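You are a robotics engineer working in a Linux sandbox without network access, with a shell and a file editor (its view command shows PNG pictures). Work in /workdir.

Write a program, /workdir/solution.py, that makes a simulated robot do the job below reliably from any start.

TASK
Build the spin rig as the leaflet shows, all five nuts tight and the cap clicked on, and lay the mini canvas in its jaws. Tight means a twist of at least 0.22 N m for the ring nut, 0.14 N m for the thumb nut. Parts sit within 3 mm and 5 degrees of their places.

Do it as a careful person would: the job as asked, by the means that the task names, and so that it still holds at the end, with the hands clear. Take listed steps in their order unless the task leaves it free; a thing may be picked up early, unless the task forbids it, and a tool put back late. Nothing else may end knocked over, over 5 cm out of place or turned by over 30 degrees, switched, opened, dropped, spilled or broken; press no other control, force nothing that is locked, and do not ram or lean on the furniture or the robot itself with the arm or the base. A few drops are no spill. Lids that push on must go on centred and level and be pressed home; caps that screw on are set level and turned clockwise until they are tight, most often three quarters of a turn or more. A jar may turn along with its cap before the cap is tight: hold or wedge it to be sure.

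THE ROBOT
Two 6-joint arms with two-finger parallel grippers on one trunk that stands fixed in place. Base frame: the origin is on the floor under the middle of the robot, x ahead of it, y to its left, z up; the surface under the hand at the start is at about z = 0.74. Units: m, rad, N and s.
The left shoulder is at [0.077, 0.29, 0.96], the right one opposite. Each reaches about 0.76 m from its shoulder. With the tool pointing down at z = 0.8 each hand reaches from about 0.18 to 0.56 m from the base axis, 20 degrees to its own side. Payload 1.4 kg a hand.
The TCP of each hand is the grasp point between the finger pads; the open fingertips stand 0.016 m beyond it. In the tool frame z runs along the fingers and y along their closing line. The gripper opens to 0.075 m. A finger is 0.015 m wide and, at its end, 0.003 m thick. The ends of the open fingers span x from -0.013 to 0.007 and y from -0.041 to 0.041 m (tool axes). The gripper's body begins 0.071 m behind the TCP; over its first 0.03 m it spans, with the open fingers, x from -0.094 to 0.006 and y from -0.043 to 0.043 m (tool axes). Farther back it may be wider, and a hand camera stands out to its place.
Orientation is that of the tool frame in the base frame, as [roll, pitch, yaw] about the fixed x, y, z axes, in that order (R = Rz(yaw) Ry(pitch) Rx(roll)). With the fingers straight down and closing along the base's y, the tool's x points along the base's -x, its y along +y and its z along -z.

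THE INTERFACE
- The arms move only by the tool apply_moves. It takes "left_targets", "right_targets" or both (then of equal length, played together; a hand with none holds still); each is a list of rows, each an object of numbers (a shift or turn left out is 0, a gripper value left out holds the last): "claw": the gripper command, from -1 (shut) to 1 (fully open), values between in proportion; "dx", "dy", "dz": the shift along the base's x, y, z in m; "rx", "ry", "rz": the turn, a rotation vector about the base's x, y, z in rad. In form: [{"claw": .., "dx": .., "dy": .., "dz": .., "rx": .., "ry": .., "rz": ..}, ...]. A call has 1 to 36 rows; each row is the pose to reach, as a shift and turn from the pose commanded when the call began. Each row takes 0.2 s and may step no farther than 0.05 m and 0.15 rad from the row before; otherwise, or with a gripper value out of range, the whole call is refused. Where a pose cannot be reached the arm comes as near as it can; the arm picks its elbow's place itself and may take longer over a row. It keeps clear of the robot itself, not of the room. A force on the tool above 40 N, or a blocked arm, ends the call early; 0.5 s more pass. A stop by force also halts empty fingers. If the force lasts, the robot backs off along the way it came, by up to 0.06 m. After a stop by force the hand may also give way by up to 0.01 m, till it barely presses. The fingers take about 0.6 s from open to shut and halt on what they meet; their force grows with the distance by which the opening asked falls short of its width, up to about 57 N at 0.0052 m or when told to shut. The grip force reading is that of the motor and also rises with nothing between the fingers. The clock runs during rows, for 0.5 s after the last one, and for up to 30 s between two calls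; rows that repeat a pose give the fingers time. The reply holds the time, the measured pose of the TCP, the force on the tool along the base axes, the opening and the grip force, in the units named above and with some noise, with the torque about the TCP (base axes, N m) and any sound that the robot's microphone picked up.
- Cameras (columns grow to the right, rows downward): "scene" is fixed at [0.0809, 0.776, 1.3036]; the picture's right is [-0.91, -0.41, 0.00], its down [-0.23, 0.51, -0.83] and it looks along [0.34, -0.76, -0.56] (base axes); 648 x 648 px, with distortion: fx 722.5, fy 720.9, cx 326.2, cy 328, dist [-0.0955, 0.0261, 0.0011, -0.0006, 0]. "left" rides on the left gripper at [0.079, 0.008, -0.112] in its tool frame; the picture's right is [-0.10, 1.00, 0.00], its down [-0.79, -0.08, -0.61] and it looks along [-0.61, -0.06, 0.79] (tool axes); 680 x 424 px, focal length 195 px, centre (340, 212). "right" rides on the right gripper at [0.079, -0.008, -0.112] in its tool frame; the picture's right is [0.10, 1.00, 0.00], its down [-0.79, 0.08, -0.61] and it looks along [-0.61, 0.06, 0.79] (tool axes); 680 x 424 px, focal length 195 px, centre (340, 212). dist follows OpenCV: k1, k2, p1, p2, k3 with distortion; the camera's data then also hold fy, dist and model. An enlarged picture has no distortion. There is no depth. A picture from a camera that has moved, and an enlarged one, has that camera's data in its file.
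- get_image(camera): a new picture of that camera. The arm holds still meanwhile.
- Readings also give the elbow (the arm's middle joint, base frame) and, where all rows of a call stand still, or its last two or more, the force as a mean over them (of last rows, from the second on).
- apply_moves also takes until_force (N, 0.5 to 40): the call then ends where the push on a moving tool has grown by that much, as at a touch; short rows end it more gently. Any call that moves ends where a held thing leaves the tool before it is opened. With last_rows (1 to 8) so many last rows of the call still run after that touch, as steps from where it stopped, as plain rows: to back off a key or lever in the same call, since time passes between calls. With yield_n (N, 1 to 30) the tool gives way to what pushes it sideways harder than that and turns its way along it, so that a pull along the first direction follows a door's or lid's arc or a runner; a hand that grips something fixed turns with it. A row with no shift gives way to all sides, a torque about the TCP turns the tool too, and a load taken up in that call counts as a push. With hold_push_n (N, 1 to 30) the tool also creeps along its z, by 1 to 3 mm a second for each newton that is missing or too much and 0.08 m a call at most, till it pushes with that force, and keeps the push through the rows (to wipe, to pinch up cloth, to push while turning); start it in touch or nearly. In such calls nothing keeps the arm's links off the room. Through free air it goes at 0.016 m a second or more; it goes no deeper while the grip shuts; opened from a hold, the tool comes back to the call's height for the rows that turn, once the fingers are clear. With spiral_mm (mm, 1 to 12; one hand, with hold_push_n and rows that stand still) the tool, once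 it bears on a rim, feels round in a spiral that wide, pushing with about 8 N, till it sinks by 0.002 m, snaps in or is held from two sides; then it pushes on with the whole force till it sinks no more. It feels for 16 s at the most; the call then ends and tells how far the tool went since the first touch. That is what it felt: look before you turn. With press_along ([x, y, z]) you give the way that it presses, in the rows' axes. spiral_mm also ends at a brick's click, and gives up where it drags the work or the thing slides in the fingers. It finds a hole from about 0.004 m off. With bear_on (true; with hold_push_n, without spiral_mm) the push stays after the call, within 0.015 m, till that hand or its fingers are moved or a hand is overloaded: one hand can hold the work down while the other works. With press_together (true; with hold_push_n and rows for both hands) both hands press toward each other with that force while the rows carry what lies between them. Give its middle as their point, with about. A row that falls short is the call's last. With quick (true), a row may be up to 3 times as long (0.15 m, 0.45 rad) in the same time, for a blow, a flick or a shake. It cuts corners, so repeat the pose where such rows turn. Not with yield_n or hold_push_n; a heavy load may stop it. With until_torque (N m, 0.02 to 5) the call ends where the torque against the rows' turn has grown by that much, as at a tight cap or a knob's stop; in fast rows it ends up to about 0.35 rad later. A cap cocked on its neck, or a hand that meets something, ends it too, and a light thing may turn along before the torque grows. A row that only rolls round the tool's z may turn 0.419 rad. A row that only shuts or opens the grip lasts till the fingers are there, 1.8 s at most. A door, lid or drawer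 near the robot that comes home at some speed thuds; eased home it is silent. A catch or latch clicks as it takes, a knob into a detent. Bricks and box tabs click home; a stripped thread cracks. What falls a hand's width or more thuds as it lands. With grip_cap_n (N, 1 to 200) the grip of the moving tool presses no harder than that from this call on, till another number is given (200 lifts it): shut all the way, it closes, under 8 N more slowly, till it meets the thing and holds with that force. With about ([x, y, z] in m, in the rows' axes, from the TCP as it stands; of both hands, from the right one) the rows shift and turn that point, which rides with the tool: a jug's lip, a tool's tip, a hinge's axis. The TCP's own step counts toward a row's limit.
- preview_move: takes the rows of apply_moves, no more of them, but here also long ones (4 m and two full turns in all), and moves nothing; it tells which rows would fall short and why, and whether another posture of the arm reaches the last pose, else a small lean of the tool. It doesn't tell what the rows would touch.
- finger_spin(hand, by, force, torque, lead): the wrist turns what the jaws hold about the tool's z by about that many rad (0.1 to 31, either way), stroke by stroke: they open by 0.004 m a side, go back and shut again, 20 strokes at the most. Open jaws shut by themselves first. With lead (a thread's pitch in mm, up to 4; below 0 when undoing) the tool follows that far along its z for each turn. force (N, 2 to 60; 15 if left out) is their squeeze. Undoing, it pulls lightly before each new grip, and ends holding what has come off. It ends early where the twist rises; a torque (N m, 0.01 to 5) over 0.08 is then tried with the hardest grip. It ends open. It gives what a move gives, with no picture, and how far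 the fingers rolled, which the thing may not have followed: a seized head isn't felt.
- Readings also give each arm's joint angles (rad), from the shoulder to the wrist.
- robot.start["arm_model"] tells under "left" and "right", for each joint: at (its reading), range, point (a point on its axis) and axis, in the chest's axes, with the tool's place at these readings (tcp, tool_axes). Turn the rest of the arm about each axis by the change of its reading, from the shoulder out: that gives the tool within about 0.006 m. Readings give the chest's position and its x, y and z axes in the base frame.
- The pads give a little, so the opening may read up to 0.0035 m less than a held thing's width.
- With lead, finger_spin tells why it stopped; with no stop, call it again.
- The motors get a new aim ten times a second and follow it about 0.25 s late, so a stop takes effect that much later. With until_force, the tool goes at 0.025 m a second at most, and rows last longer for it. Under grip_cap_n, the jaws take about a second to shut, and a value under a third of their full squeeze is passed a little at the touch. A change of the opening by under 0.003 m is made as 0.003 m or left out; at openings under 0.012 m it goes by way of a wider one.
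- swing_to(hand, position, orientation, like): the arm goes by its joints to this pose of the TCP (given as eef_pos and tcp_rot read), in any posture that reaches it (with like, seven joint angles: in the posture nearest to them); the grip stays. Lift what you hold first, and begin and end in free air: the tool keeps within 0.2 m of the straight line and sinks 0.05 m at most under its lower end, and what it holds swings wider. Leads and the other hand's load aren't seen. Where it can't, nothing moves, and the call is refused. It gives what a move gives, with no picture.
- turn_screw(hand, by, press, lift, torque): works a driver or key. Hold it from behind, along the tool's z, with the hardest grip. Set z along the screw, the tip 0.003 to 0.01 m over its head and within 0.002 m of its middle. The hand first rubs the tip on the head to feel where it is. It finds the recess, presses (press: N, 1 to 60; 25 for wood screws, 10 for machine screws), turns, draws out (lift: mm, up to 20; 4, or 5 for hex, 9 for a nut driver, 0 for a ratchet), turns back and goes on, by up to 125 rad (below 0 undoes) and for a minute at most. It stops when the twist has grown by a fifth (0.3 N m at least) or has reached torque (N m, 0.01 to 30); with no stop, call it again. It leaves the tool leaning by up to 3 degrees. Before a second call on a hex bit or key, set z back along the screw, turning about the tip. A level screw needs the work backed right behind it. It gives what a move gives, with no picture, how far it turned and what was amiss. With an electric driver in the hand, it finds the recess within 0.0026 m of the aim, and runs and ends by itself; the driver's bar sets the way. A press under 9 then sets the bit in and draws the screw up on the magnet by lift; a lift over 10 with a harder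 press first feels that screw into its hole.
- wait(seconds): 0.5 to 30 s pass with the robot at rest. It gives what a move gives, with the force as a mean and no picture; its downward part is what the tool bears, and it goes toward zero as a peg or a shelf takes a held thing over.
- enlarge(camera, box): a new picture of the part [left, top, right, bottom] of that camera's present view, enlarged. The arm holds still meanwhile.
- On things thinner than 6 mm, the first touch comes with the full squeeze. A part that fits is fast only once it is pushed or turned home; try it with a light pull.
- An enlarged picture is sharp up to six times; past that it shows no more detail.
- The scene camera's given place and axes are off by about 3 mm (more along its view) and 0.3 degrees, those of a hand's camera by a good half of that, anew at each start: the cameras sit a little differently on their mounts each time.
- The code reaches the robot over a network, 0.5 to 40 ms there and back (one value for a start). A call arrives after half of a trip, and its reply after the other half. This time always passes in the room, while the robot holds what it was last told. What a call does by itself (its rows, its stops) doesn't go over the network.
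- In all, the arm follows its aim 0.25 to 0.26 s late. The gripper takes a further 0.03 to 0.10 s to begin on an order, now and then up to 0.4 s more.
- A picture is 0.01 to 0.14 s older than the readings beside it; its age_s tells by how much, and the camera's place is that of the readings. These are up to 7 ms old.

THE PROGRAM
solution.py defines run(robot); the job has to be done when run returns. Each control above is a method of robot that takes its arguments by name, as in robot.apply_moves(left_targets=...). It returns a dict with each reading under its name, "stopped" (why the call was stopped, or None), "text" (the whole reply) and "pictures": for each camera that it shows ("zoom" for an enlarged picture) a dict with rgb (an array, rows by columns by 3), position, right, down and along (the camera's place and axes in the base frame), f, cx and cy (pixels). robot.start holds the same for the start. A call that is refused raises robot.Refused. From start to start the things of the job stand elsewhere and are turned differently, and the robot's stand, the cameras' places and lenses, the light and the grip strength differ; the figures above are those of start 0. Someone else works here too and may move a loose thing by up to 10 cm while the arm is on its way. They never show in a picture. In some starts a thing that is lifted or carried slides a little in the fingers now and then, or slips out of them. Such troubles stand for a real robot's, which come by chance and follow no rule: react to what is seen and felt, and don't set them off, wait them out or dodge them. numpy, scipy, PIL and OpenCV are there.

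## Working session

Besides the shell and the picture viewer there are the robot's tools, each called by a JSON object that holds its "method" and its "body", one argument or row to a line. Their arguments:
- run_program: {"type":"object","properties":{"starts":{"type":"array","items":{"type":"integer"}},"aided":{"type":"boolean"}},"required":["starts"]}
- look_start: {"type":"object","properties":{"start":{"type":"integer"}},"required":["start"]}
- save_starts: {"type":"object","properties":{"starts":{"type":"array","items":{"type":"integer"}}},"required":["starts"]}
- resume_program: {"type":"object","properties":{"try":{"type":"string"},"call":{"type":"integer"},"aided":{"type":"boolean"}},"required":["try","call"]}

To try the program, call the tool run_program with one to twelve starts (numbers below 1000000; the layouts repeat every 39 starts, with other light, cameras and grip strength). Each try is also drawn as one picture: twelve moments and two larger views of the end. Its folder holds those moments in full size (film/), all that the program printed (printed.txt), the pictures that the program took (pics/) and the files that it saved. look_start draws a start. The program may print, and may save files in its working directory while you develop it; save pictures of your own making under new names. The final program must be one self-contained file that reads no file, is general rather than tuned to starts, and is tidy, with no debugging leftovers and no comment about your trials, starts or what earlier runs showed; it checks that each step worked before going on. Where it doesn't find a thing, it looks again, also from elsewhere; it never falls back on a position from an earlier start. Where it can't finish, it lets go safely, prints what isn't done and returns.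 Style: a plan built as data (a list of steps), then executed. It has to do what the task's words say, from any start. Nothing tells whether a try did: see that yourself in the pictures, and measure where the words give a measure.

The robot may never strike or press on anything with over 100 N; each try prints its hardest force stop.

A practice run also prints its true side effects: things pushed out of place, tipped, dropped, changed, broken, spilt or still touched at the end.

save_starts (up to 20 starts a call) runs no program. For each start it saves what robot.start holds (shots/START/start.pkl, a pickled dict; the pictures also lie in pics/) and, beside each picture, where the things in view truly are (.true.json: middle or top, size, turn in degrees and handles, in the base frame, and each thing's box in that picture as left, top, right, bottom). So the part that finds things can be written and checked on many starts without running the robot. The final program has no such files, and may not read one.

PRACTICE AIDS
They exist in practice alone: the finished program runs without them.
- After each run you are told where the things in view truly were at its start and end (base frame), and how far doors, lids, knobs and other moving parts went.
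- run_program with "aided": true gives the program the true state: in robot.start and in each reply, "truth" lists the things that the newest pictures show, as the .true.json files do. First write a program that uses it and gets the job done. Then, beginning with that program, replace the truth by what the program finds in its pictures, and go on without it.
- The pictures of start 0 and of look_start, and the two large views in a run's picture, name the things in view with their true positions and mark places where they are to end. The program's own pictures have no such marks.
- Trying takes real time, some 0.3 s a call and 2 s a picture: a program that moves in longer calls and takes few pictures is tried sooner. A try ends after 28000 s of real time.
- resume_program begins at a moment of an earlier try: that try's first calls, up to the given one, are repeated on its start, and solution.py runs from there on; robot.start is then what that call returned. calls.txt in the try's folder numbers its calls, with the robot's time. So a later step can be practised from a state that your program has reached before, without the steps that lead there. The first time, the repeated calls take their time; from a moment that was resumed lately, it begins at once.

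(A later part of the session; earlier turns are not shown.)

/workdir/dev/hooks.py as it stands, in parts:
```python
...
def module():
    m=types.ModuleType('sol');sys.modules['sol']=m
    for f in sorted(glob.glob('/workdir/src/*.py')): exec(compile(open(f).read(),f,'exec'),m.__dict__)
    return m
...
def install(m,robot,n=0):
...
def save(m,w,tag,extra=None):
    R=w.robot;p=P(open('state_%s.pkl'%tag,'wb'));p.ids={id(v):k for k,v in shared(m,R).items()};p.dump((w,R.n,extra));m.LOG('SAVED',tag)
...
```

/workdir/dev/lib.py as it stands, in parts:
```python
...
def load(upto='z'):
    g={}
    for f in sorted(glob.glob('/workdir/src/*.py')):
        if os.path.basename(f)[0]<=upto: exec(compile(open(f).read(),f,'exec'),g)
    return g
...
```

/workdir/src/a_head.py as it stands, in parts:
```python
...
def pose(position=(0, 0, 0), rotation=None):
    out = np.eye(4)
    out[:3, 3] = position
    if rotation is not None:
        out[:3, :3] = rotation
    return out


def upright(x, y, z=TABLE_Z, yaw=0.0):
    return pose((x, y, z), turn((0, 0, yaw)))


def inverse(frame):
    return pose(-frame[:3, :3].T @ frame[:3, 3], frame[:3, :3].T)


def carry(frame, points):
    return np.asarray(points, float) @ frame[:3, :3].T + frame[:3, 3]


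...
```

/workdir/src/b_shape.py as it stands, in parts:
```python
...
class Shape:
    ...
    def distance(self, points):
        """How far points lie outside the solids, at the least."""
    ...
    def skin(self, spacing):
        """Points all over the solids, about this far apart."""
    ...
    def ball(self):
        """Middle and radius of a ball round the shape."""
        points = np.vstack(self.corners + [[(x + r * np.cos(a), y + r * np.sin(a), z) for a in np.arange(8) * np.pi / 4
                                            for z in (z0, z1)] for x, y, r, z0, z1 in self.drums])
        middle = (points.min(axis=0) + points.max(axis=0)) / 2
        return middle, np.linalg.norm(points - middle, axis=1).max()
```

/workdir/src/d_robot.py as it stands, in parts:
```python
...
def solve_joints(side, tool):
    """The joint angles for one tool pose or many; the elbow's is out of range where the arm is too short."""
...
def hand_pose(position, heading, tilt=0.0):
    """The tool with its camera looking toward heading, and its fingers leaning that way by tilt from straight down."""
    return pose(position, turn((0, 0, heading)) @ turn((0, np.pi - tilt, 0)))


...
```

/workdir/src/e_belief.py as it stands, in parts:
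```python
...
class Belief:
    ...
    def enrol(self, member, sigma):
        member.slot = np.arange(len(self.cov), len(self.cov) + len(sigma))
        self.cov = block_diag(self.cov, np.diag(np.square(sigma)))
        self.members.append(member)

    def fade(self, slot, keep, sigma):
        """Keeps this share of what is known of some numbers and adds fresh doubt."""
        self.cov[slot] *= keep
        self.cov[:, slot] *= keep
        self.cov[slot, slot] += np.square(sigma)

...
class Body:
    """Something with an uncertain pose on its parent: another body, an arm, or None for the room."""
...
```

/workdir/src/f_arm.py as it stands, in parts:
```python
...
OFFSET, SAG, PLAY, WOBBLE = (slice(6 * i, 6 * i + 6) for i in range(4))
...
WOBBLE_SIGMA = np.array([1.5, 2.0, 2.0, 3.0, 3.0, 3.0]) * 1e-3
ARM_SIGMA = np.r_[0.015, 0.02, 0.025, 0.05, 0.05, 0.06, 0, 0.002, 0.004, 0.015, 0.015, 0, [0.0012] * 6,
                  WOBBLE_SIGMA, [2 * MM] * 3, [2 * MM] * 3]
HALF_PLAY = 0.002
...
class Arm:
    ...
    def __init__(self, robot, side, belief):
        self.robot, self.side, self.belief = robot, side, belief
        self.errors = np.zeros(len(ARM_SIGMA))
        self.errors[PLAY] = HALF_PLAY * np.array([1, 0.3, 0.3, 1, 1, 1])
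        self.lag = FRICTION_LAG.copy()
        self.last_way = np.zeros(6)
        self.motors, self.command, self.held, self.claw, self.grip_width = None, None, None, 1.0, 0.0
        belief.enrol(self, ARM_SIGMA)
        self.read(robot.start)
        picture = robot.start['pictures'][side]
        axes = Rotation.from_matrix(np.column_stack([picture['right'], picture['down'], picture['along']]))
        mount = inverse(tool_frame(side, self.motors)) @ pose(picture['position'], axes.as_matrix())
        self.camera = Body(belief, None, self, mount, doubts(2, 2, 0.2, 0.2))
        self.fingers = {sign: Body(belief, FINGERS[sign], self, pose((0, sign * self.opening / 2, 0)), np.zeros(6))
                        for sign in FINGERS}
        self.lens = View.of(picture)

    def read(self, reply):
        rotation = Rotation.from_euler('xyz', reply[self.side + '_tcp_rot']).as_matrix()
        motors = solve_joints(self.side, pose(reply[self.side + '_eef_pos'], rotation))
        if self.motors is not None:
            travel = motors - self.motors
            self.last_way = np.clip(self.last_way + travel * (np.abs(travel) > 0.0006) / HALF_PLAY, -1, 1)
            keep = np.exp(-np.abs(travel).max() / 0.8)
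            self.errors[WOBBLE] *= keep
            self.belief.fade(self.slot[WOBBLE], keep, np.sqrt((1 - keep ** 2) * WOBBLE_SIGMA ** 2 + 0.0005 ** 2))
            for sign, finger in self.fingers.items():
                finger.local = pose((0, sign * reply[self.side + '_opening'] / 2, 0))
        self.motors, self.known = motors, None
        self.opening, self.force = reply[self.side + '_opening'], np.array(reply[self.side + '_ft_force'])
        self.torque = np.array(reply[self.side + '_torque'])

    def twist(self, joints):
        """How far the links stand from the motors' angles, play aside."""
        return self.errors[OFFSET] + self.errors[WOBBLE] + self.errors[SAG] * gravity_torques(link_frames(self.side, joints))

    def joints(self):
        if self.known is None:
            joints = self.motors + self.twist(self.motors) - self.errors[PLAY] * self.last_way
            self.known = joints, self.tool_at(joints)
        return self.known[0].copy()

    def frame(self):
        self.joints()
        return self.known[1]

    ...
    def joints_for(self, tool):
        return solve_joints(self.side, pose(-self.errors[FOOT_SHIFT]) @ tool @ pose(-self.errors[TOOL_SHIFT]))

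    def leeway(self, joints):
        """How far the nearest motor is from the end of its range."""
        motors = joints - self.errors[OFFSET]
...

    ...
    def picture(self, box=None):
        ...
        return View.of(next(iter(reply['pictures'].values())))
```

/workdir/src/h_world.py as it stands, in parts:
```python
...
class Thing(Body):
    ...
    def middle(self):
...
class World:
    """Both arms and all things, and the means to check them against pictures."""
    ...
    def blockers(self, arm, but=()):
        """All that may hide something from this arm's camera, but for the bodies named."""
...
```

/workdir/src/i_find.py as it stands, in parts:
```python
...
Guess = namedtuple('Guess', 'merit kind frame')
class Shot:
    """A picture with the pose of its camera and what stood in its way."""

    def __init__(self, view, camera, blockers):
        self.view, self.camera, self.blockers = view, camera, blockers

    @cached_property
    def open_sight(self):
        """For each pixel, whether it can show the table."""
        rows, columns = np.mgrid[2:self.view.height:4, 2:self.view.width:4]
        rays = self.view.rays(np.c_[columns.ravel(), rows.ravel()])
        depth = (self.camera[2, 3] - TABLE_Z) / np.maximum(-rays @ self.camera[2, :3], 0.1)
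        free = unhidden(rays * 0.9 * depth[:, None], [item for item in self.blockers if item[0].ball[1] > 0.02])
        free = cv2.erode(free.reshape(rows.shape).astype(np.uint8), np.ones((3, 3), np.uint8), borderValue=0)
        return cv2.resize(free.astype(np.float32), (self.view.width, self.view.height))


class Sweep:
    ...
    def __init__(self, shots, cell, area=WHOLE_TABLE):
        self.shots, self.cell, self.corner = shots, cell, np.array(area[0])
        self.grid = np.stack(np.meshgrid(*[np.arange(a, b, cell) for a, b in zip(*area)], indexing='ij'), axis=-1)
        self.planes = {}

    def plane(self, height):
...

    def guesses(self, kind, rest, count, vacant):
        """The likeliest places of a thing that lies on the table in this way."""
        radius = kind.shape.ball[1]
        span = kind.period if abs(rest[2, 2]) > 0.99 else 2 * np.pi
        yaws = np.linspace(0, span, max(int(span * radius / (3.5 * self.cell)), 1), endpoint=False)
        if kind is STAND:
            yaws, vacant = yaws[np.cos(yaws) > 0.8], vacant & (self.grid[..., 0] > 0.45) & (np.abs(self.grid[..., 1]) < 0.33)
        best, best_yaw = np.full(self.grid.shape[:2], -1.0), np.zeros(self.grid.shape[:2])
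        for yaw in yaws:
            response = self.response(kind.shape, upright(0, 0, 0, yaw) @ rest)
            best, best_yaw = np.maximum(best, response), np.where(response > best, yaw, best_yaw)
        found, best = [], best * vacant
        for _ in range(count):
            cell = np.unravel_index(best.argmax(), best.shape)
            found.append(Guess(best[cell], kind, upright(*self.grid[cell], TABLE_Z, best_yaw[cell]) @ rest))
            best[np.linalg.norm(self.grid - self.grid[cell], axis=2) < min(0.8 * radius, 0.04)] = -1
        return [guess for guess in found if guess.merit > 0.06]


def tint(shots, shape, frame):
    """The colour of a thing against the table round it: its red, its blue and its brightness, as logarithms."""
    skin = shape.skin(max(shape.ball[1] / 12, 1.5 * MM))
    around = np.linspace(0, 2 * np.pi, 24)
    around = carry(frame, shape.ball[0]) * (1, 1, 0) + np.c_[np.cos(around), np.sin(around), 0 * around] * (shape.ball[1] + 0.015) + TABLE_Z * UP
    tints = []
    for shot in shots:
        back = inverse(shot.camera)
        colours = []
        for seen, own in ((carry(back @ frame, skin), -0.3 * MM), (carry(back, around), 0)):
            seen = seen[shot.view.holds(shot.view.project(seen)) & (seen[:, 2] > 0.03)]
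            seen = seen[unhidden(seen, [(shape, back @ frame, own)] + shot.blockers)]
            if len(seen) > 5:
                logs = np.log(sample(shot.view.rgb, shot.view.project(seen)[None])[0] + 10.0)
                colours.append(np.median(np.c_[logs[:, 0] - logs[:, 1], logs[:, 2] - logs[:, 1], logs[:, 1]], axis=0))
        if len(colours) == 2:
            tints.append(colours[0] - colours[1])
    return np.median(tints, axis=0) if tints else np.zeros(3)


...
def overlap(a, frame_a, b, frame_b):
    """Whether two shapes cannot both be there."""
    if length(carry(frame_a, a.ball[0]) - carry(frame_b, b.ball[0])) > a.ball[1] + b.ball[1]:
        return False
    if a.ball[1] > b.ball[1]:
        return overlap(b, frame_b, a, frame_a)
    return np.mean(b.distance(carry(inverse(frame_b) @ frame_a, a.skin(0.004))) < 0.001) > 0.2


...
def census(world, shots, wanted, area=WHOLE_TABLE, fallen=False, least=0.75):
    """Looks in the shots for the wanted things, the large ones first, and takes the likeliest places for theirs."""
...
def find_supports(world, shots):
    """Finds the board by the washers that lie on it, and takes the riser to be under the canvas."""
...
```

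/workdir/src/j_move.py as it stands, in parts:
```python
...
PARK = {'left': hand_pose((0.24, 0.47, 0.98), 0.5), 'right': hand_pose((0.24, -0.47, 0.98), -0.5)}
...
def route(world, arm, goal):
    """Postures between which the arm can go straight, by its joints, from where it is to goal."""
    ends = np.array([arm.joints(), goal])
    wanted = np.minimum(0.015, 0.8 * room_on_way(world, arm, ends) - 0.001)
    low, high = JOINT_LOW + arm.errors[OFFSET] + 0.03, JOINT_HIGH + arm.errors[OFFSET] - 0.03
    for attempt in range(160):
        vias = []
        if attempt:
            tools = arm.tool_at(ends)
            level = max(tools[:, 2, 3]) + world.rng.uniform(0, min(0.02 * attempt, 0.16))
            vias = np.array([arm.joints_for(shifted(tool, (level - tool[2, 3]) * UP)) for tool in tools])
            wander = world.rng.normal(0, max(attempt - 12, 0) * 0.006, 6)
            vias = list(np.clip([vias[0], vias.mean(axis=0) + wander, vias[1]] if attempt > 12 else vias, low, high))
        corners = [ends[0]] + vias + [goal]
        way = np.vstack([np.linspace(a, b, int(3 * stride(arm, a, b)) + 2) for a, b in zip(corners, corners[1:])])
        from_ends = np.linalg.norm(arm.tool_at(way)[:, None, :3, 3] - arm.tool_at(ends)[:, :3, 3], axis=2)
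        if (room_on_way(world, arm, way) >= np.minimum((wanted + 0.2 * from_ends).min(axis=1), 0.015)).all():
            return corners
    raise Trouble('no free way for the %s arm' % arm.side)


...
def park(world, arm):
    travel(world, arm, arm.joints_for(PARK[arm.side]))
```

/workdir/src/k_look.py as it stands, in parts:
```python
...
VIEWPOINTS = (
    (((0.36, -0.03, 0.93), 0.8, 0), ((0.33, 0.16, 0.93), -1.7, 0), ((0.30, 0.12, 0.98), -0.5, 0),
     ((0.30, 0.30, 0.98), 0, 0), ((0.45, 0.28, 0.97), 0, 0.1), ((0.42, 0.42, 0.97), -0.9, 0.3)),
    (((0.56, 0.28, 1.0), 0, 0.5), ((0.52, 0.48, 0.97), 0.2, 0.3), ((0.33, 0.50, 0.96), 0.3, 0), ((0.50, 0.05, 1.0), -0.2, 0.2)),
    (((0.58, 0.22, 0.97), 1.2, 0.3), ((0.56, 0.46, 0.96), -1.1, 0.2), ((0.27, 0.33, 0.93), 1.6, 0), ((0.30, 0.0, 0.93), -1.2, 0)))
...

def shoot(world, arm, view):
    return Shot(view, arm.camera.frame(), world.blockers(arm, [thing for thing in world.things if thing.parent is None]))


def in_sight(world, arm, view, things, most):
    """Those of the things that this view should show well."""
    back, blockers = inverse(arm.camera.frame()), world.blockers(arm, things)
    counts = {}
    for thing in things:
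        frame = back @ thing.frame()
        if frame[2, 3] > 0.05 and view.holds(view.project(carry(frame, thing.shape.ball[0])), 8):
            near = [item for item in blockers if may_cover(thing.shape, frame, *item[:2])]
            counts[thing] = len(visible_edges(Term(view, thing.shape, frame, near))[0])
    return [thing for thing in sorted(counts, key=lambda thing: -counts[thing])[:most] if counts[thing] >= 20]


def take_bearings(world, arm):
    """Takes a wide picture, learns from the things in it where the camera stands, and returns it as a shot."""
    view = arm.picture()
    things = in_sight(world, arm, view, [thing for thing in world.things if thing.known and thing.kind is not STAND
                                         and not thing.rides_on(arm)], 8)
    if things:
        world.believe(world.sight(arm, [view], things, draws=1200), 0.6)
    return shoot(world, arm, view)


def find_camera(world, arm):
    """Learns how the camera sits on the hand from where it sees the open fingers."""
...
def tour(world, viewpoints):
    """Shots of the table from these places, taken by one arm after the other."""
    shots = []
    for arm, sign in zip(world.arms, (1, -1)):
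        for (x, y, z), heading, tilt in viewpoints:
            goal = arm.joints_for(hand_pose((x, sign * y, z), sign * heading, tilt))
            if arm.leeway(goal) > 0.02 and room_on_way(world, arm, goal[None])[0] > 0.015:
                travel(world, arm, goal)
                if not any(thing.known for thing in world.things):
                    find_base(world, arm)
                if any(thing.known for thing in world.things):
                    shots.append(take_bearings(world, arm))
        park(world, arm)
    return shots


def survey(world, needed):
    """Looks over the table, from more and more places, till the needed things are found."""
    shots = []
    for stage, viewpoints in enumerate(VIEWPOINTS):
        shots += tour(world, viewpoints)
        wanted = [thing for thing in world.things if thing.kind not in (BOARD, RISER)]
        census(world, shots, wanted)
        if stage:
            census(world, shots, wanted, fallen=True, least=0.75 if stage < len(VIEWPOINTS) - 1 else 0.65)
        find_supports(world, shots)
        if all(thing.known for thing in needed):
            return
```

{"method": "run_program", "body": {
  "starts": [0,1,6,9,11,14]
}}

```text
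start 0: the program ran to its end; ended at 67 s after 33 calls; force stops 0; side effects: none; picture: runs/015_start0/film.png
truly, at the start (base frame, m): round rig base middle [0.348, 0.043, 0.786], turned -86.0 degrees; bearing washer middle [0.2, -0.21, 0.754], turned 88.0 degrees; bearing washer middle [0.182, -0.314, 0.754], turned 91.0 degrees; ball cage middle [0.198, -0.262, 0.755], turned 88.0 degrees; splash sleeve middle [0.475, -0.167, 0.757], turned -113.0 degrees; bronze bush middle [0.322, -0.219, 0.759], turned -28.0 degrees; rig hub middle [0.364, -0.298, 0.76], turned -64.0 degrees; lower cross bar middle [0.298, 0.187, 0.753], turned -5.0 degrees; upper cross bar middle [0.357, 0.268, 0.753], turned 5.0 degrees; wide clamp washer middle [0.194, -0.368, 0.754], turned 88.0 degrees; canvas jaw middle [0.354, -0.099, 0.76], turned -158.0 degrees; canvas jaw middle [0.198, -0.091, 0.76], turned -177.0 degrees; canvas jaw middle [0.498, -0.043, 0.76], turned -104.0 degrees; canvas jaw middle [0.327, -0.42, 0.76], turned 8.0 degrees; mini canvas middle [0.57, 0.267, 0.795], turned -110.0 degrees; ring nut middle [0.478, -0.4, 0.746], turned 48.0 degrees
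truly, at the end (base frame, m): round rig base middle [0.348, 0.043, 0.786], turned -86.0 degrees; bearing washer middle [0.2, -0.21, 0.754], turned 88.0 degrees; bearing washer middle [0.182, -0.314, 0.754], turned 91.0 degrees; ball cage middle [0.198, -0.262, 0.755], turned 88.0 degrees; splash sleeve middle [0.475, -0.167, 0.757], turned -113.0 degrees; bronze bush middle [0.322, -0.219, 0.759], turned -28.0 degrees; rig hub middle [0.364, -0.298, 0.76], turned -64.0 degrees; lower cross bar middle [0.298, 0.187, 0.753], turned -5.0 degrees; upper cross bar middle [0.357, 0.268, 0.753], turned 5.0 degrees; wide clamp washer middle [0.194, -0.368, 0.754], turned 88.0 degrees; canvas jaw middle [0.354, -0.099, 0.76], turned -158.0 degrees; canvas jaw middle [0.198, -0.091, 0.76], turned -177.0 degrees; canvas jaw middle [0.498, -0.043, 0.76], turned -104.0 degrees; canvas jaw middle [0.327, -0.42, 0.76], turned 8.0 degrees; mini canvas middle [0.57, 0.267, 0.795], turned -110.0 degrees; ring nut middle [0.478, -0.4, 0.746], turned 48.0 degrees
[] 33 67.0

start 1: the program ran to its end; ended at 63 s after 33 calls; force stops 0; side effects: none; picture: runs/015_start1/film.png
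truly, at the start (base frame, m): round rig base middle [0.328, 0.177, 0.786], turned 98.0 degrees; bearing washer middle [0.278, -0.048, 0.754], turned 111.0 degrees; bearing washer middle [0.316, -0.143, 0.754], turned 112.0 degrees; ball cage middle [0.297, -0.097, 0.755], turned 105.0 degrees; splash sleeve middle [0.538, -0.116, 0.757], turned -134.0 degrees; bronze bush middle [0.573, -0.175, 0.759], turned 167.0 degrees; rig hub middle [0.399, -0.119, 0.76], turned 37.0 degrees; lower cross bar middle [0.277, 0.338, 0.753], turned -152.0 degrees; upper cross bar middle [0.243, 0.446, 0.753], turned 15.0 degrees; wide clamp washer middle [0.327, -0.198, 0.754], turned 105.0 degrees; canvas jaw middle [0.533, 0.097, 0.76], turned 116.0 degrees; canvas jaw middle [0.343, 0.028, 0.76], turned 32.0 degrees; canvas jaw middle [0.526, 0.008, 0.76], turned -160.0 degrees; canvas jaw middle [0.433, 0.026, 0.76], turned 149.0 degrees; mini canvas middle [0.496, 0.558, 0.795], turned -75.0 degrees; ring nut middle [0.483, 0.211, 0.746], turned -67.0 degrees
truly, at the end (base frame, m): round rig base middle [0.328, 0.177, 0.786], turned 98.0 degrees; bearing washer middle [0.278, -0.048, 0.754], turned 111.0 degrees; bearing washer middle [0.316, -0.143, 0.754], turned 112.0 degrees; ball cage middle [0.297, -0.097, 0.755], turned 105.0 degrees; splash sleeve middle [0.538, -0.116, 0.757], turned -134.0 degrees; bronze bush middle [0.573, -0.175, 0.759], turned 167.0 degrees; rig hub middle [0.399, -0.119, 0.76], turned 37.0 degrees; lower cross bar middle [0.277, 0.338, 0.753], turned -152.0 degrees; upper cross bar middle [0.243, 0.446, 0.753], turned 15.0 degrees; wide clamp washer middle [0.327, -0.198, 0.754], turned 105.0 degrees; canvas jaw middle [0.533, 0.097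, 0.76], turned 116.0 degrees; canvas jaw middle [0.343, 0.028, 0.76], turned 32.0 degrees; canvas jaw middle [0.526, 0.008, 0.76], turned -160.0 degrees; canvas jaw middle [0.433, 0.026, 0.76], turned 149.0 degrees; mini canvas middle [0.496, 0.558, 0.795], turned -75.0 degrees; ring nut middle [0.483, 0.211, 0.746], turned -67.0 degrees
[] 33 63.4

start 6: the program ran to its end; ended at 181 s after 57 calls; force stops 0; side effects: none; picture: runs/015_start6/film.png
truly, at the start (base frame, m): round rig base middle [0.288, 0.151, 0.786], turned -165.0 degrees; bearing washer middle [0.236, -0.055, 0.753], turned 108.0 degrees; bearing washer middle [0.253, -0.164, 0.754], turned 99.0 degrees; ball cage middle [0.239, -0.109, 0.754], turned 101.0 degrees; splash sleeve middle [0.347, 0.014, 0.757], turned -102.0 degrees; bronze bush middle [0.407, 0.143, 0.759], turned -108.0 degrees; rig hub middle [0.35, -0.094, 0.76], turned 118.0 degrees; lower cross bar middle [0.246, 0.341, 0.753], turned 9.0 degrees; upper cross bar middle [0.281, 0.402, 0.753], turned -170.0 degrees; wide clamp washer middle [0.275, -0.217, 0.754], turned 101.0 degrees; canvas jaw middle [0.478, 0.255, 0.76], turned 138.0 degrees; canvas jaw middle [0.525, -0.063, 0.76], turned 9.0 degrees; canvas jaw middle [0.438, -0.012, 0.76], turned 69.0 degrees; canvas jaw middle [0.555, -0.189, 0.76], turned 20.0 degrees; mini canvas middle [0.479, 0.518, 0.795], turned -42.0 degrees; ring nut middle [0.438, -0.085, 0.746], turned -54.0 degrees
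truly, at the end (base frame, m): round rig base middle [0.288, 0.151, 0.786], turned -165.0 degrees; bearing washer middle [0.236, -0.055, 0.753], turned 108.0 degrees; bearing washer middle [0.253, -0.164, 0.754], turned 99.0 degrees; ball cage middle [0.239, -0.109, 0.754], turned 101.0 degrees; splash sleeve middle [0.347, 0.014, 0.757], turned -102.0 degrees; bronze bush middle [0.407, 0.143, 0.759], turned -108.0 degrees; rig hub middle [0.35, -0.094, 0.76], turned 118.0 degrees; lower cross bar middle [0.246, 0.341, 0.753], turned 9.0 degrees; upper cross bar middle [0.281, 0.402, 0.753], turned -170.0 degrees; wide clamp washer middle [0.275, -0.217, 0.754], turned 101.0 degrees; canvas jaw middle [0.478, 0.255, 0.76], turned 138.0 degrees; canvas jaw middle [0.525, -0.063, 0.76], turned 9.0 degrees; canvas jaw middle [0.438, -0.012, 0.76], turned 69.0 degrees; canvas jaw middle [0.555, -0.189, 0.76], turned 20.0 degrees; mini canvas middle [0.479, 0.518, 0.795], turned -42.0 degrees; ring nut middle [0.438, -0.085, 0.746], turned -54.0 degrees
['jaw', 'bearing washer', 'cap'] 57 181.4

start 9: the program ran to its end; ended at 67 s after 33 calls; force stops 0; side effects: none; picture: runs/015_start9/film.png
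truly, at the start (base frame, m): round rig base middle [0.392, -0.085, 0.786], turned -15.0 degrees; bearing washer middle [0.249, -0.238, 0.753], turned 82.0 degrees; bearing washer middle [0.225, -0.351, 0.754], turned 77.0 degrees; ball cage middle [0.239, -0.305, 0.754], turned 83.0 degrees; splash sleeve middle [0.422, -0.263, 0.757], turned 92.0 degrees; bronze bush middle [0.299, -0.328, 0.759], turned 144.0 degrees; rig hub middle [0.38, -0.354, 0.76], turned -102.0 degrees; lower cross bar middle [0.409, 0.11, 0.753], turned -17.0 degrees; upper cross bar middle [0.433, 0.195, 0.753], turned -25.0 degrees; wide clamp washer middle [0.213, -0.402, 0.754], turned 77.0 degrees; canvas jaw middle [0.515, -0.314, 0.76], turned 139.0 degrees; canvas jaw middle [0.554, -0.439, 0.76], turned -72.0 degrees; canvas jaw middle [0.538, -0.203, 0.76], turned -61.0 degrees; canvas jaw middle [0.445, -0.455, 0.76], turned 72.0 degrees; mini canvas middle [0.758, 0.14, 0.795], turned -74.0 degrees; ring nut middle [0.347, -0.231, 0.746], turned 124.0 degrees
truly, at the end (base frame, m): round rig base middle [0.392, -0.085, 0.786], turned -15.0 degrees; bearing washer middle [0.249, -0.238, 0.753], turned 82.0 degrees; bearing washer middle [0.225, -0.351, 0.754], turned 77.0 degrees; ball cage middle [0.239, -0.305, 0.754], turned 83.0 degrees; splash sleeve middle [0.422, -0.263, 0.757], turned 92.0 degrees; bronze bush middle [0.299, -0.328, 0.759], turned 144.0 degrees; rig hub middle [0.38, -0.354, 0.76], turned -102.0 degrees; lower cross bar middle [0.409, 0.11, 0.753], turned -17.0 degrees; upper cross bar middle [0.433, 0.195, 0.753], turned -25.0 degrees; wide clamp washer middle [0.213, -0.402, 0.754], turned 77.0 degrees; canvas jaw middle [0.515, -0.314,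 0.76], turned 139.0 degrees; canvas jaw middle [0.554, -0.439, 0.76], turned -72.0 degrees; canvas jaw middle [0.538, -0.203, 0.76], turned -61.0 degrees; canvas jaw middle [0.445, -0.455, 0.76], turned 72.0 degrees; mini canvas middle [0.758, 0.14, 0.795], turned -74.0 degrees; ring nut middle [0.347, -0.231, 0.746], turned 124.0 degrees
[] 33 67.0

start 11: the program ran to its end; ended at 180 s after 57 calls; force stops 0; side effects: none; picture: runs/015_start11/film.png
truly, at the start (base frame, m): round rig base middle [0.427, 0.133, 0.786], turned 108.0 degrees; bearing washer middle [0.32, -0.133, 0.754], turned 100.0 degrees; bearing washer middle [0.338, -0.23, 0.754], turned 100.0 degrees; ball cage middle [0.341, -0.182, 0.755], turned 98.0 degrees; splash sleeve middle [0.505, -0.291, 0.757], turned -79.0 degrees; bronze bush middle [0.556, -0.157, 0.759], turned -91.0 degrees; rig hub middle [0.42, -0.024, 0.76], turned -147.0 degrees; lower cross bar middle [0.366, 0.264, 0.753], turned 9.0 degrees; upper cross bar middle [0.357, 0.337, 0.753], turned 20.0 degrees; wide clamp washer middle [0.356, -0.287, 0.754], turned 98.0 degrees; canvas jaw middle [0.567, 0.027, 0.76], turned -175.0 degrees; canvas jaw middle [0.555, -0.051, 0.76], turned -176.0 degrees; canvas jaw middle [0.486, -0.219, 0.76], turned 139.0 degrees; canvas jaw middle [0.63, -0.139, 0.76], turned -58.0 degrees; mini canvas middle [0.573, 0.433, 0.795], turned -81.0 degrees; ring nut middle [0.762, -0.247, 0.746], turned -98.0 degrees
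truly, at the end (base frame, m): round rig base middle [0.427, 0.133, 0.786], turned 108.0 degrees; bearing washer middle [0.32, -0.133, 0.754], turned 100.0 degrees; bearing washer middle [0.338, -0.23, 0.754], turned 100.0 degrees; ball cage middle [0.341, -0.182, 0.755], turned 98.0 degrees; splash sleeve middle [0.505, -0.291, 0.757], turned -79.0 degrees; bronze bush middle [0.556, -0.157, 0.759], turned -91.0 degrees; rig hub middle [0.42, -0.024, 0.76], turned -147.0 degrees; lower cross bar middle [0.366, 0.264, 0.753], turned 9.0 degrees; upper cross bar middle [0.357, 0.337, 0.753], turned 20.0 degrees; wide clamp washer middle [0.356, -0.287, 0.754], turned 98.0 degrees; canvas jaw middle [0.567, 0.027, 0.76], turned -175.0 degrees; canvas jaw middle [0.555, -0.051, 0.76], turned -176.0 degrees; canvas jaw middle [0.486, -0.219, 0.76], turned 139.0 degrees; canvas jaw middle [0.63, -0.139, 0.76], turned -58.0 degrees; mini canvas middle [0.573, 0.433, 0.795], turned -81.0 degrees; ring nut middle [0.762, -0.247, 0.746], turned -98.0 degrees
['ring nut'] 57 179.9

start 14: the program ran to its end; ended at 180 s after 57 calls; force stops 0; side effects: none; picture: runs/015_start14/film.png
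truly, at the start (base frame, m): round rig base middle [0.479, 0.044, 0.786], turned 75.0 degrees; bearing washer middle [0.292, -0.089, 0.754], turned 64.0 degrees; bearing washer middle [0.26, -0.187, 0.754], turned 76.0 degrees; ball cage middle [0.273, -0.139, 0.755], turned 74.0 degrees; splash sleeve middle [0.587, -0.293, 0.757], turned 1.0 degrees; bronze bush middle [0.29, 0.013, 0.759], turned -140.0 degrees; rig hub middle [0.42, -0.233, 0.76], turned -118.0 degrees; lower cross bar middle [0.554, 0.253, 0.753], turned 162.0 degrees; upper cross bar middle [0.485, 0.333, 0.753], turned -14.0 degrees; wide clamp washer middle [0.247, -0.239, 0.754], turned 76.0 degrees; canvas jaw middle [0.46, -0.15, 0.76], turned 49.0 degrees; canvas jaw middle [0.574, -0.047, 0.76], turned 85.0 degrees; canvas jaw middle [0.666, -0.33, 0.76], turned -14.0 degrees; canvas jaw middle [0.439, -0.066, 0.76], turned 166.0 degrees; mini canvas middle [0.747, 0.323, 0.795], turned -104.0 degrees; ring nut middle [0.365, -0.3, 0.746], turned 160.0 degrees
truly, at the end (base frame, m): round rig base middle [0.479, 0.044, 0.786], turned 75.0 degrees; bearing washer middle [0.292, -0.089, 0.754], turned 64.0 degrees; bearing washer middle [0.26, -0.187, 0.754], turned 76.0 degrees; ball cage middle [0.273, -0.139, 0.755], turned 74.0 degrees; splash sleeve middle [0.587, -0.293, 0.757], turned 1.0 degrees; bronze bush middle [0.29, 0.013, 0.759], turned -140.0 degrees; rig hub middle [0.42, -0.233, 0.76], turned -118.0 degrees; lower cross bar middle [0.554, 0.253, 0.753], turned 162.0 degrees; upper cross bar middle [0.485, 0.333, 0.753], turned -14.0 degrees; wide clamp washer middle [0.247, -0.239, 0.754], turned 76.0 degrees; canvas jaw middle [0.46, -0.15, 0.76], turned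 49.0 degrees; canvas jaw middle [0.574, -0.047, 0.76], turned 85.0 degrees; canvas jaw middle [0.666, -0.33, 0.76], turned -14.0 degrees; canvas jaw middle [0.439, -0.066, 0.76], turned 166.0 degrees; mini canvas middle [0.747, 0.323, 0.795], turned -104.0 degrees; ring nut middle [0.365, -0.3, 0.746], turned 160.0 degrees
[] 57 179.8
```

```bash
cd /workdir; for s in 6 11; do echo == $s; grep -v "True\|False" runs/015_start$s/log.txt | cut -c1-150 | tail -n +3 | sed 's/ see//; s/:0\./:./g' | head -34; done; grep "True\|False" runs/015_start6/log.txt | cut -d']' -f2 | tr '\n' ';'
```

```text
== 6
[8 15s c1]   l base:.94/185:11.7
[8 15s c1]   l base:.41/195:1.8
[8 15s c1]   l base:.93/185:104.4
[8 15s c1]   l base:.94/185:11.7
[9 15s c1]   l base:.92/184:.3
[11 22s c1]   l base:.93/203:9.2
[13 26s c1]   l base:.85/157:1.7
[15 29s c1]   l base:.86/196:1.8
[19 34s c1]   l base:.93/180:1.9
[24 51s c1]   r base:.98/53:8.2
[26 55s c2]   r base:.94/158:2.8
[28 58s c2]   r base:.94/192:8.0
[32 64s c2]   r base:.90/131:6.6
[37 102s c30]   l canvas:1.00/100:7.2 riser:.00/0:7.1 nut:1.00/29:6.6
[39 105s c30]   l bar:.96/178:.6 bar:.92/158:1.6 base:.86/139:3.9 canvas:.92/100:2.3 jaw:.95/73:5.4 riser:.00/0:2.2 nut:1.00/28:1.7 nut:.8
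[46 116s c30]   r washer:.82/44:14.4 nut:.94/36:9.0 jaw:.98/57:10.0
[49 152s c79]   l bar:.91/204:.8 bar:.86/168:.7 jaw:.83/114:2.9 canvas:.98/44:2.3 nut:.85/27:3.4 nut:1.00/25:3.3
[51 160s c79]   l board:.82/141:9.0 jaw:.93/92:3.8 hub:.84/77:.8 sleeve:.95/65:2.5 bush:.97/38:1.9 cage:1.00/24:11.0 washer:.59/22:2.6
[54 168s c79]   r washer:.98/43:2.2
[56 176s c80]   r base:.93/164:2.1 hub:.81/94:5.4 jaw:.86/81:4.8 sleeve:1.00/62:3.3 jaw:.82/38:4.9 nut:.98/48:4.6 bush:.91/34:3.2 nut:.62/2
[57 181s c151] SAVED survey
== 11
[8 12s c1]   l base:.95/148:30.9
[8 12s c1]   l base:.56/41:137.3
[8 12s c1]   l base:.37/192:50.5
[8 12s c1]   l base:.95/147:31.1
[9 12s c1]   l base:.97/147:.3
[11 19s c1]   l base:.95/207:11.1
[13 23s c1]   l base:.93/166:4.0
[15 26s c1]   l base:.91/154:12.3
[17 28s c1]   l base:.90/216:.5
[19 31s c1]   l base:.94/88:1.9
[22 41s c1]   r base:.90/211:6.9
[24 48s c1]   r base:.75/28:4.1
[26 52s c2]   r base:.83/52:3.1
[28 54s c2]   r base:.78/165:5.3
[30 57s c2]   r base:.79/196:13.3
[35 98s c37]   l jaw:.90/103:13.1 canvas:.87/111:15.2 riser:.00/0:11.1 jaw:.79/61:16.0 washer:.58/43:16.7
[37 101s c37]   l canvas:.99/129:4.9 riser:.00/0:4.3 nut:1.00/32:6.1
[39 104s c37]   l bar:.91/242:6.9 bar:.85/231:2.2 base:.92/203:4.1 jaw:.89/74:4.7 canvas:.98/59:1.6 nut:.96/28:1.6 nut:.74/27:7.4 nut:.84/
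[42 110s c37]   r jaw:.41/99:7.8 jaw:.92/92:11.6 washer:.73/37:9.1
[44 113s c37]   r jaw:.86/94:7.3
[46 115s c37]   r board:.81/219:6.7 jaw:.56/73:7.5 hub:.82/51:11.0 jaw:.82/74:5.3 washer:1.00/45:10.4 cage:.65/40:5.5 washer:.59/37:9.5 wash
[49 151s c84]   l bar:.92/241:1.9 bar:.91/232:1.7 canvas:.83/138:1.9 riser:1.00/4:6.5 nut:.50/28:1.8 nut:.75/28:1.2 nut:.96/23:1.5
[51 158s c84]   l base:.83/215:2.0 board:.62/125:5.8 jaw:.88/89:2.4 jaw:.76/49:6.3 hub:.65/74:5.8 washer:.61/31:5.5 cage:.67/30:8.4 washer:
[54 167s c84]   r board:.83/124:4.2 washer:1.00/48:4.0 washer:.77/43:5.7
[56 175s c84]   r bar:.83/160:3.5 hub:.57/101:7.6 jaw:.86/99:9.8 base:.97/95:5.3 jaw:.83/86:7.0 jaw:.89/62:7.2 bar:.80/56:2.8 bush:.93/41:
[57 180s c105] SAVED survey
 canvas True [469.2 526.5 795.1; base True [281.1 157.3 785.5; lower bar True [237.8 346.1 753. ; upper bar True [272.3 408.  753.1; hub True [345.6 -91.1 759.7; jaw True [433.6  -7.3 760. ; jaw True [470.7 263.1 760. ; jaw True [523.2 -57.5 760. ; jaw False [ 0.  0. 20.; splash sleeve True [341.9  18.8 757. ; ring nut True [434.1 -80.9 746. ; wide washer True [ 271.2 -215.   754.4; ball cage True [ 233.  -107.7  753.8; bearing washer True [ 253.7 -161.5  750.1; bearing washer False [0.  0.  2.5; bush True [400.4 149.3 759. ; thumb nut True [274.  292.9 746. ; thumb nut True [373.5 475.  746. ; thumb nut True [533.5 328.  746. ; thumb nut True [202.9 360.9 749. ; cap False [0. 0. 5.; leaflet stand True [659.6  61.2 870. ; washer board True [ 256.3 -137.   746. ; riser True [467.8 526.9 763.5;
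```

```bash
cd /workdir; export OMP_NUM_THREADS=1 OPENBLAS_NUM_THREADS=1
python - <<'E'
p='src/i_find.py';s=open(p).read()
a=s.index("    def guesses(");b=s.index("def tint(")
s=s[:a]+'''    def best_responses(self, kind, rest):
        """For each cell the best response of a thing that lies in this way, and the turn that gives it."""
        key = kind, rest.tobytes()
        if key not in self.responses:
            span = kind.period if abs(rest[2, 2]) > 0.99 else 2 * np.pi
            yaws = np.linspace(0, span, max(int(span * kind.shape.ball[1] / (3.5 * self.cell)), 1), endpoint=False)
            best, best_yaw = np.full(self.grid.shape[:2], -1, np.float32), np.zeros(self.grid.shape[:2], np.float32)
            for yaw in yaws[np.cos(yaws) > 0.8] if kind is STAND else yaws:
                response = self.response(kind.shape, upright(0, 0, 0, yaw) @ rest)
                best_yaw[response > best] = yaw
                best = np.maximum(best, response)
            self.responses[key] = best, best_yaw
        return self.responses[key]

    def guesses(self, kind, rest, count, vacant):
        """The likeliest places of a thing that lies on the table in this way."""
        best, best_yaw = self.best_responses(kind, rest)
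        if kind is STAND:
            vacant = vacant & (self.grid[..., 0] > 0.45) & (np.abs(self.grid[..., 1]) < 0.33)
        found, best = [], best * vacant
        for _ in range(count):
            cell = np.unravel_index(best.argmax(), best.shape)
            found.append(Guess(best[cell], kind, upright(*self.grid[cell], TABLE_Z, best_yaw[cell]) @ rest))
            best[np.sum((self.grid - self.grid[cell]) ** 2, axis=2) < min(0.8 * kind.shape.ball[1], 0.04) ** 2] = -1
        return [guess for guess in found if guess.merit > 0.06]


'''+s[b:]
s=s.replace("        self.planes = {}\n","        self.planes, self.responses = {}, {}\n")
s=s.replace('''    return np.mean(b.distance(carry(inverse(frame_b) @ frame_a, a.skin(0.004))) < 0.001) > 0.2
''','''    points = carry(frame_a, a.skin(0.004))
    shadow = points * (1, 1, 0) + (TABLE_Z + 0.003) * UP
    return any(np.mean(b.distance(carry(inverse(frame_b), spots)) < 0.001) > 0.25 for spots in (points, shadow))
''')
s=s.replace('''    """A picture with the pose of its camera and what stood in its way."""

    def __init__(self, view, camera, blockers):
        self.view, self.camera, self.blockers = view, camera, blockers
''','''    """A picture with the pose of its camera and what stood in its way."""

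    def __init__(self, world, arm, view):
        self.arm, self.stance, self.view, self.camera = arm, arm.stance(), view, arm.camera.frame()
        self.blockers = world.blockers(arm, [thing for thing in world.things if thing.parent is None])
''')
open(p,'w').write(s)
p='src/f_arm.py';s=open(p).read()
a=s.index("    def read(self, reply):");b=s.index("    def twist(")
s=s[:a]+'''    def read(self, reply):
        rotation = Rotation.from_euler('xyz', reply[self.side + '_tcp_rot']).as_matrix()
        motors = solve_joints(self.side, pose(reply[self.side + '_eef_pos'], rotation))
        travel = motors - self.motors
        self.take_stance(motors, np.clip(self.last_way + travel * (np.abs(travel) > 0.0006) / HALF_PLAY, -1, 1),
                         reply[self.side + '_opening'])
        self.force, self.torque = np.array(reply[self.side + '_ft_force']), np.array(reply[self.side + '_torque'])

    def stance(self):
        return self.motors, self.last_way, self.opening

    def take_stance(self, motors, last_way, opening):
        """Notes where the motors stand; the farther they have gone, the less is known of the links' wobble."""
        keep = np.exp(-np.abs(motors - self.motors).max() / 0.8)
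        self.errors[WOBBLE] *= keep
        self.belief.fade(self.slot[WOBBLE], keep, np.sqrt((1 - keep ** 2) * WOBBLE_SIGMA ** 2 + 0.0005 ** 2))
        self.motors, self.last_way, self.opening, self.known = motors, last_way, opening, None
        for sign, finger in self.fingers.items():
            finger.local = pose((0, sign * opening / 2, 0))

    def in_range(self, joints, margin=0.04):
        return np.clip(joints, JOINT_LOW + self.errors[OFFSET] + margin, JOINT_HIGH + self.errors[OFFSET] - margin)

'''+s[b:]
s=s.replace('''        self.motors, self.command, self.held, self.claw, self.grip_width = None, None, None, 1.0, 0.0
        belief.enrol(self, ARM_SIGMA)
        self.read(robot.start)
''','''        self.motors = np.delete(robot.start[side + '_joint angles'], 2)
        self.command, self.held, self.claw, self.grip_width = None, None, 1.0, 0.0
        belief.enrol(self, ARM_SIGMA)
        self.fingers = {sign: Body(belief, FINGERS[sign], self, np.eye(4), np.zeros(6)) for sign in FINGERS}
        self.read(robot.start)
''').replace('''        self.fingers = {sign: Body(belief, FINGERS[sign], self, pose((0, sign * self.opening / 2, 0)), np.zeros(6))
                        for sign in FINGERS}
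''','').replace("self.motors = np.delete(robot.start[side + '_joint angles'], 2)","self.motors = self.motors_in(robot.start)")
s=s.replace('''    def read(self, reply):
        rotation = Rotation.from_euler('xyz', reply[self.side + '_tcp_rot']).as_matrix()
        motors = solve_joints(self.side, pose(reply[self.side + '_eef_pos'], rotation))
''','''    def motors_in(self, reply):
        rotation = Rotation.from_euler('xyz', reply[self.side + '_tcp_rot']).as_matrix()
        return solve_joints(self.side, pose(reply[self.side + '_eef_pos'], rotation))

    def read(self, reply):
        motors = self.motors_in(reply)
''')
open(p,'w').write(s)
p='src/j_move.py';s=open(p).read()
s=s.replace("    low, high = JOINT_LOW + arm.errors[OFFSET] + 0.03, JOINT_HIGH + arm.errors[OFFSET] - 0.03\n","")
s=s.replace("vias = list(np.clip([vias[0], vias.mean(axis=0) + wander, vias[1]] if attempt > 12 else vias, low, high))","vias = list(arm.in_range([vias[0], vias.mean(axis=0) + wander, vias[1]] if attempt > 12 else vias))")
s=s.replace("travel(world, arm, arm.joints_for(PARK[arm.side]))","travel(world, arm, arm.in_range(arm.joints_for(PARK[arm.side])))")
open(p,'w').write(s)
p='src/k_look.py';s=open(p).read()
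a=s.index("def shoot(");b=s.index("def in_sight")
s=s[:a]+s[b:]
s=s.replace("shoot(world, arm,","Shot(world, arm,")
s=s.replace('''def take_bearings(world, arm):
    """Takes a wide picture, learns from the things in it where the camera stands, and returns it as a shot."""
    view = arm.picture()
''','''def take_bearings(world, arm, view):
    """Learns from the things in a wide picture where the camera stands, and returns the picture as a shot."""
''').replace("shots.append(take_bearings(world, arm))","shots.append(take_bearings(world, arm, arm.picture()))")
s=s.replace("thing.kind is not STAND\n","thing.kind not in (STAND, RISER)\n")
s=s.replace('''            goal = arm.joints_for(hand_pose((x, sign * y, z), sign * heading, tilt))
            if arm.leeway(goal) > 0.02 and room_on_way''','''            goal = arm.in_range(arm.joints_for(hand_pose((x, sign * y, z), sign * heading, tilt)))
            if room_on_way''')
a=s.index("def survey(")
s=s[:a]+'''def review(world, shots):
    """The shots with their cameras placed anew by all that has been found since they were taken."""
    stances, reviewed = [arm.stance() for arm in world.arms], []
    for shot in shots:
        shot.arm.take_stance(*shot.stance)
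        reviewed.append(take_bearings(world, shot.arm, shot.view))
        shot.arm.take_stance(*stances[world.arms.index(shot.arm)])
    return reviewed


def survey(world, needed):
    """Looks over the table, from more and more places, till the needed things are found."""
    shots, wanted = [], [thing for thing in world.things if thing.kind not in (BOARD, RISER)]
    for stage, viewpoints in enumerate(VIEWPOINTS):
        shots += tour(world, viewpoints)
        if not world.one(STAND).known:
            census(world, shots, wanted, least=0.85)
            shots = review(world, review(world, shots))
        census(world, shots, wanted)
        if stage and not all(thing.known for thing in needed):
            census(world, shots, wanted, fallen=True, least=0.75 if stage < len(VIEWPOINTS) - 1 else 0.65)
        find_supports(world, shots)
        if all(thing.known for thing in needed):
            return
'''
open(p,'w').write(s)
E
cat > solution.py <<'E'
import sys; sys.path.insert(0,'/workdir/dev')
import hooks,traceback
m=hooks.module();globals().update({k:v for k,v in m.__dict__.items() if not k.startswith('__')})
def run(robot):
    R=hooks.install(m,robot);w=World(R);c0=m.census;k=[0]
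    def c1(w,shots,*a,**kw):
        hooks.save(m,w,'c%d'%k[0],[(s.arm.side,s.stance,s.camera,s.view.rgb,s.view.focal,s.view.centre) for s in shots]);k[0]+=1
        c0(w,shots,*a,**kw);m.LOG('census',kw,[t.kind.name for t in w.things if not t.known])
    m.census=c1
    try:
        for a in w.arms: park(w,a);find_camera(w,a)
        survey(w,w.things)
        hooks.save(m,w,'survey')
        for t in w.things: m.LOG(t.kind.name,t.known,t.middle()*1000)
        print([t.kind.name for t in w.things if not t.known],R.n,R.t)
    except Exception: print(traceback.format_exc()[-900:])
E
python -c "
import solution,pickle
class R: start=pickle.load(open('shots/0/start.pkl','rb'))
w=solution.World(R);print(w.arms[0].frame())"
```

```text
[[-1.   0.  -0.   0.3]
 [ 0.   1.  -0.   0.1]
 [ 0.  -0.  -1.   1. ]
 [ 0.   0.   0.   1. ]]
```

{"method": "run_program", "body": {
  "starts": [0,6,11]
}}

```text
start 0: the program ran to its end; ended at 67 s after 33 calls; force stops 0; side effects: none; picture: runs/016_start0/film.png
truly, at the start (base frame, m): round rig base middle [0.348, 0.043, 0.786], turned -86.0 degrees; bearing washer middle [0.2, -0.21, 0.754], turned 88.0 degrees; bearing washer middle [0.182, -0.314, 0.754], turned 91.0 degrees; ball cage middle [0.198, -0.262, 0.755], turned 88.0 degrees; splash sleeve middle [0.475, -0.167, 0.757], turned -113.0 degrees; bronze bush middle [0.322, -0.219, 0.759], turned -28.0 degrees; rig hub middle [0.364, -0.298, 0.76], turned -64.0 degrees; lower cross bar middle [0.298, 0.187, 0.753], turned -5.0 degrees; upper cross bar middle [0.357, 0.268, 0.753], turned 5.0 degrees; wide clamp washer middle [0.194, -0.368, 0.754], turned 88.0 degrees; canvas jaw middle [0.354, -0.099, 0.76], turned -158.0 degrees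; canvas jaw middle [0.198, -0.091, 0.76], turned -177.0 degrees; canvas jaw middle [0.498, -0.043, 0.76], turned -104.0 degrees; canvas jaw middle [0.327, -0.42, 0.76], turned 8.0 degrees; mini canvas middle [0.57, 0.267, 0.795], turned -110.0 degrees; ring nut middle [0.478, -0.4, 0.746], turned 48.0 degrees
truly, at the end (base frame, m): round rig base middle [0.348, 0.043, 0.786], turned -86.0 degrees; bearing washer middle [0.2, -0.21, 0.754], turned 88.0 degrees; bearing washer middle [0.182, -0.314, 0.754], turned 91.0 degrees; ball cage middle [0.198, -0.262, 0.755], turned 88.0 degrees; splash sleeve middle [0.475, -0.167, 0.757], turned -113.0 degrees; bronze bush middle [0.322, -0.219, 0.759], turned -28.0 degrees; rig hub middle [0.364, -0.298, 0.76], turned -64.0 degrees; lower cross bar middle [0.298, 0.187, 0.753], turned -5.0 degrees; upper cross bar middle [0.357, 0.268, 0.753], turned 5.0 degrees; wide clamp washer middle [0.194, -0.368, 0.754], turned 88.0 degrees; canvas jaw middle [0.354, -0.099, 0.76], turned -158.0 degrees; canvas jaw middle [0.198, -0.091, 0.76], turned -177.0 degrees; canvas jaw middle [0.498, -0.043, 0.76], turned -104.0 degrees; canvas jaw middle [0.327, -0.42, 0.76], turned 8.0 degrees; mini canvas middle [0.57, 0.267, 0.795], turned -110.0 degrees; ring nut middle [0.478, -0.4, 0.746], turned 48.0 degrees
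[] 33 66.9

start 6: the program ran to its end; ended at 68 s after 33 calls; force stops 0; side effects: none; picture: runs/016_start6/film.png
truly, at the start (base frame, m): round rig base middle [0.288, 0.151, 0.786], turned -165.0 degrees; bearing washer middle [0.236, -0.055, 0.753], turned 108.0 degrees; bearing washer middle [0.253, -0.164, 0.754], turned 99.0 degrees; ball cage middle [0.239, -0.109, 0.754], turned 101.0 degrees; splash sleeve middle [0.347, 0.014, 0.757], turned -102.0 degrees; bronze bush middle [0.407, 0.143, 0.759], turned -108.0 degrees; rig hub middle [0.35, -0.094, 0.76], turned 118.0 degrees; lower cross bar middle [0.246, 0.341, 0.753], turned 9.0 degrees; upper cross bar middle [0.281, 0.402, 0.753], turned -170.0 degrees; wide clamp washer middle [0.275, -0.217, 0.754], turned 101.0 degrees; canvas jaw middle [0.478, 0.255, 0.76], turned 138.0 degrees; canvas jaw middle [0.525, -0.063, 0.76], turned 9.0 degrees; canvas jaw middle [0.438, -0.012, 0.76], turned 69.0 degrees; canvas jaw middle [0.555, -0.189, 0.76], turned 20.0 degrees; mini canvas middle [0.479, 0.518, 0.795], turned -42.0 degrees; ring nut middle [0.438, -0.085, 0.746], turned -54.0 degrees
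truly, at the end (base frame, m): round rig base middle [0.288, 0.151, 0.786], turned -165.0 degrees; bearing washer middle [0.236, -0.055, 0.753], turned 108.0 degrees; bearing washer middle [0.253, -0.164, 0.754], turned 99.0 degrees; ball cage middle [0.239, -0.109, 0.754], turned 101.0 degrees; splash sleeve middle [0.347, 0.014, 0.757], turned -102.0 degrees; bronze bush middle [0.407, 0.143, 0.759], turned -108.0 degrees; rig hub middle [0.35, -0.094, 0.76], turned 118.0 degrees; lower cross bar middle [0.246, 0.341, 0.753], turned 9.0 degrees; upper cross bar middle [0.281, 0.402, 0.753], turned -170.0 degrees; wide clamp washer middle [0.275, -0.217, 0.754], turned 101.0 degrees; canvas jaw middle [0.478, 0.255, 0.76], turned 138.0 degrees; canvas jaw middle [0.525, -0.063, 0.76], turned 9.0 degrees; canvas jaw middle [0.438, -0.012, 0.76], turned 69.0 degrees; canvas jaw middle [0.555, -0.189, 0.76], turned 20.0 degrees; mini canvas middle [0.479, 0.518, 0.795], turned -42.0 degrees; ring nut middle [0.438, -0.085, 0.746], turned -54.0 degrees
[] 33 67.8

start 11: the program ran to its end; ended at 200 s after 69 calls; force stops 0; side effects: none; picture: runs/016_start11/film.png
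truly, at the start (base frame, m): round rig base middle [0.427, 0.133, 0.786], turned 108.0 degrees; bearing washer middle [0.32, -0.133, 0.754], turned 100.0 degrees; bearing washer middle [0.338, -0.23, 0.754], turned 100.0 degrees; ball cage middle [0.341, -0.182, 0.755], turned 98.0 degrees; splash sleeve middle [0.505, -0.291, 0.757], turned -79.0 degrees; bronze bush middle [0.556, -0.157, 0.759], turned -91.0 degrees; rig hub middle [0.42, -0.024, 0.76], turned -147.0 degrees; lower cross bar middle [0.366, 0.264, 0.753], turned 9.0 degrees; upper cross bar middle [0.357, 0.337, 0.753], turned 20.0 degrees; wide clamp washer middle [0.356, -0.287, 0.754], turned 98.0 degrees; canvas jaw middle [0.567, 0.027, 0.76], turned -175.0 degrees; canvas jaw middle [0.555, -0.051, 0.76], turned -176.0 degrees; canvas jaw middle [0.486, -0.219, 0.76], turned 139.0 degrees; canvas jaw middle [0.63, -0.139, 0.76], turned -58.0 degrees; mini canvas middle [0.573, 0.433, 0.795], turned -81.0 degrees; ring nut middle [0.762, -0.247, 0.746], turned -98.0 degrees
truly, at the end (base frame, m): round rig base middle [0.427, 0.133, 0.786], turned 108.0 degrees; bearing washer middle [0.32, -0.133, 0.754], turned 100.0 degrees; bearing washer middle [0.338, -0.23, 0.754], turned 100.0 degrees; ball cage middle [0.341, -0.182, 0.755], turned 98.0 degrees; splash sleeve middle [0.505, -0.291, 0.757], turned -79.0 degrees; bronze bush middle [0.556, -0.157, 0.759], turned -91.0 degrees; rig hub middle [0.42, -0.024, 0.76], turned -147.0 degrees; lower cross bar middle [0.366, 0.264, 0.753], turned 9.0 degrees; upper cross bar middle [0.357, 0.337, 0.753], turned 20.0 degrees; wide clamp washer middle [0.356, -0.287, 0.754], turned 98.0 degrees; canvas jaw middle [0.567, 0.027, 0.76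], turned -175.0 degrees; canvas jaw middle [0.555, -0.051, 0.76], turned -176.0 degrees; canvas jaw middle [0.486, -0.219, 0.76], turned 139.0 degrees; canvas jaw middle [0.63, -0.139, 0.76], turned -58.0 degrees; mini canvas middle [0.573, 0.433, 0.795], turned -81.0 degrees; ring nut middle [0.762, -0.247, 0.746], turned -98.0 degrees
[] 69 200.2
```

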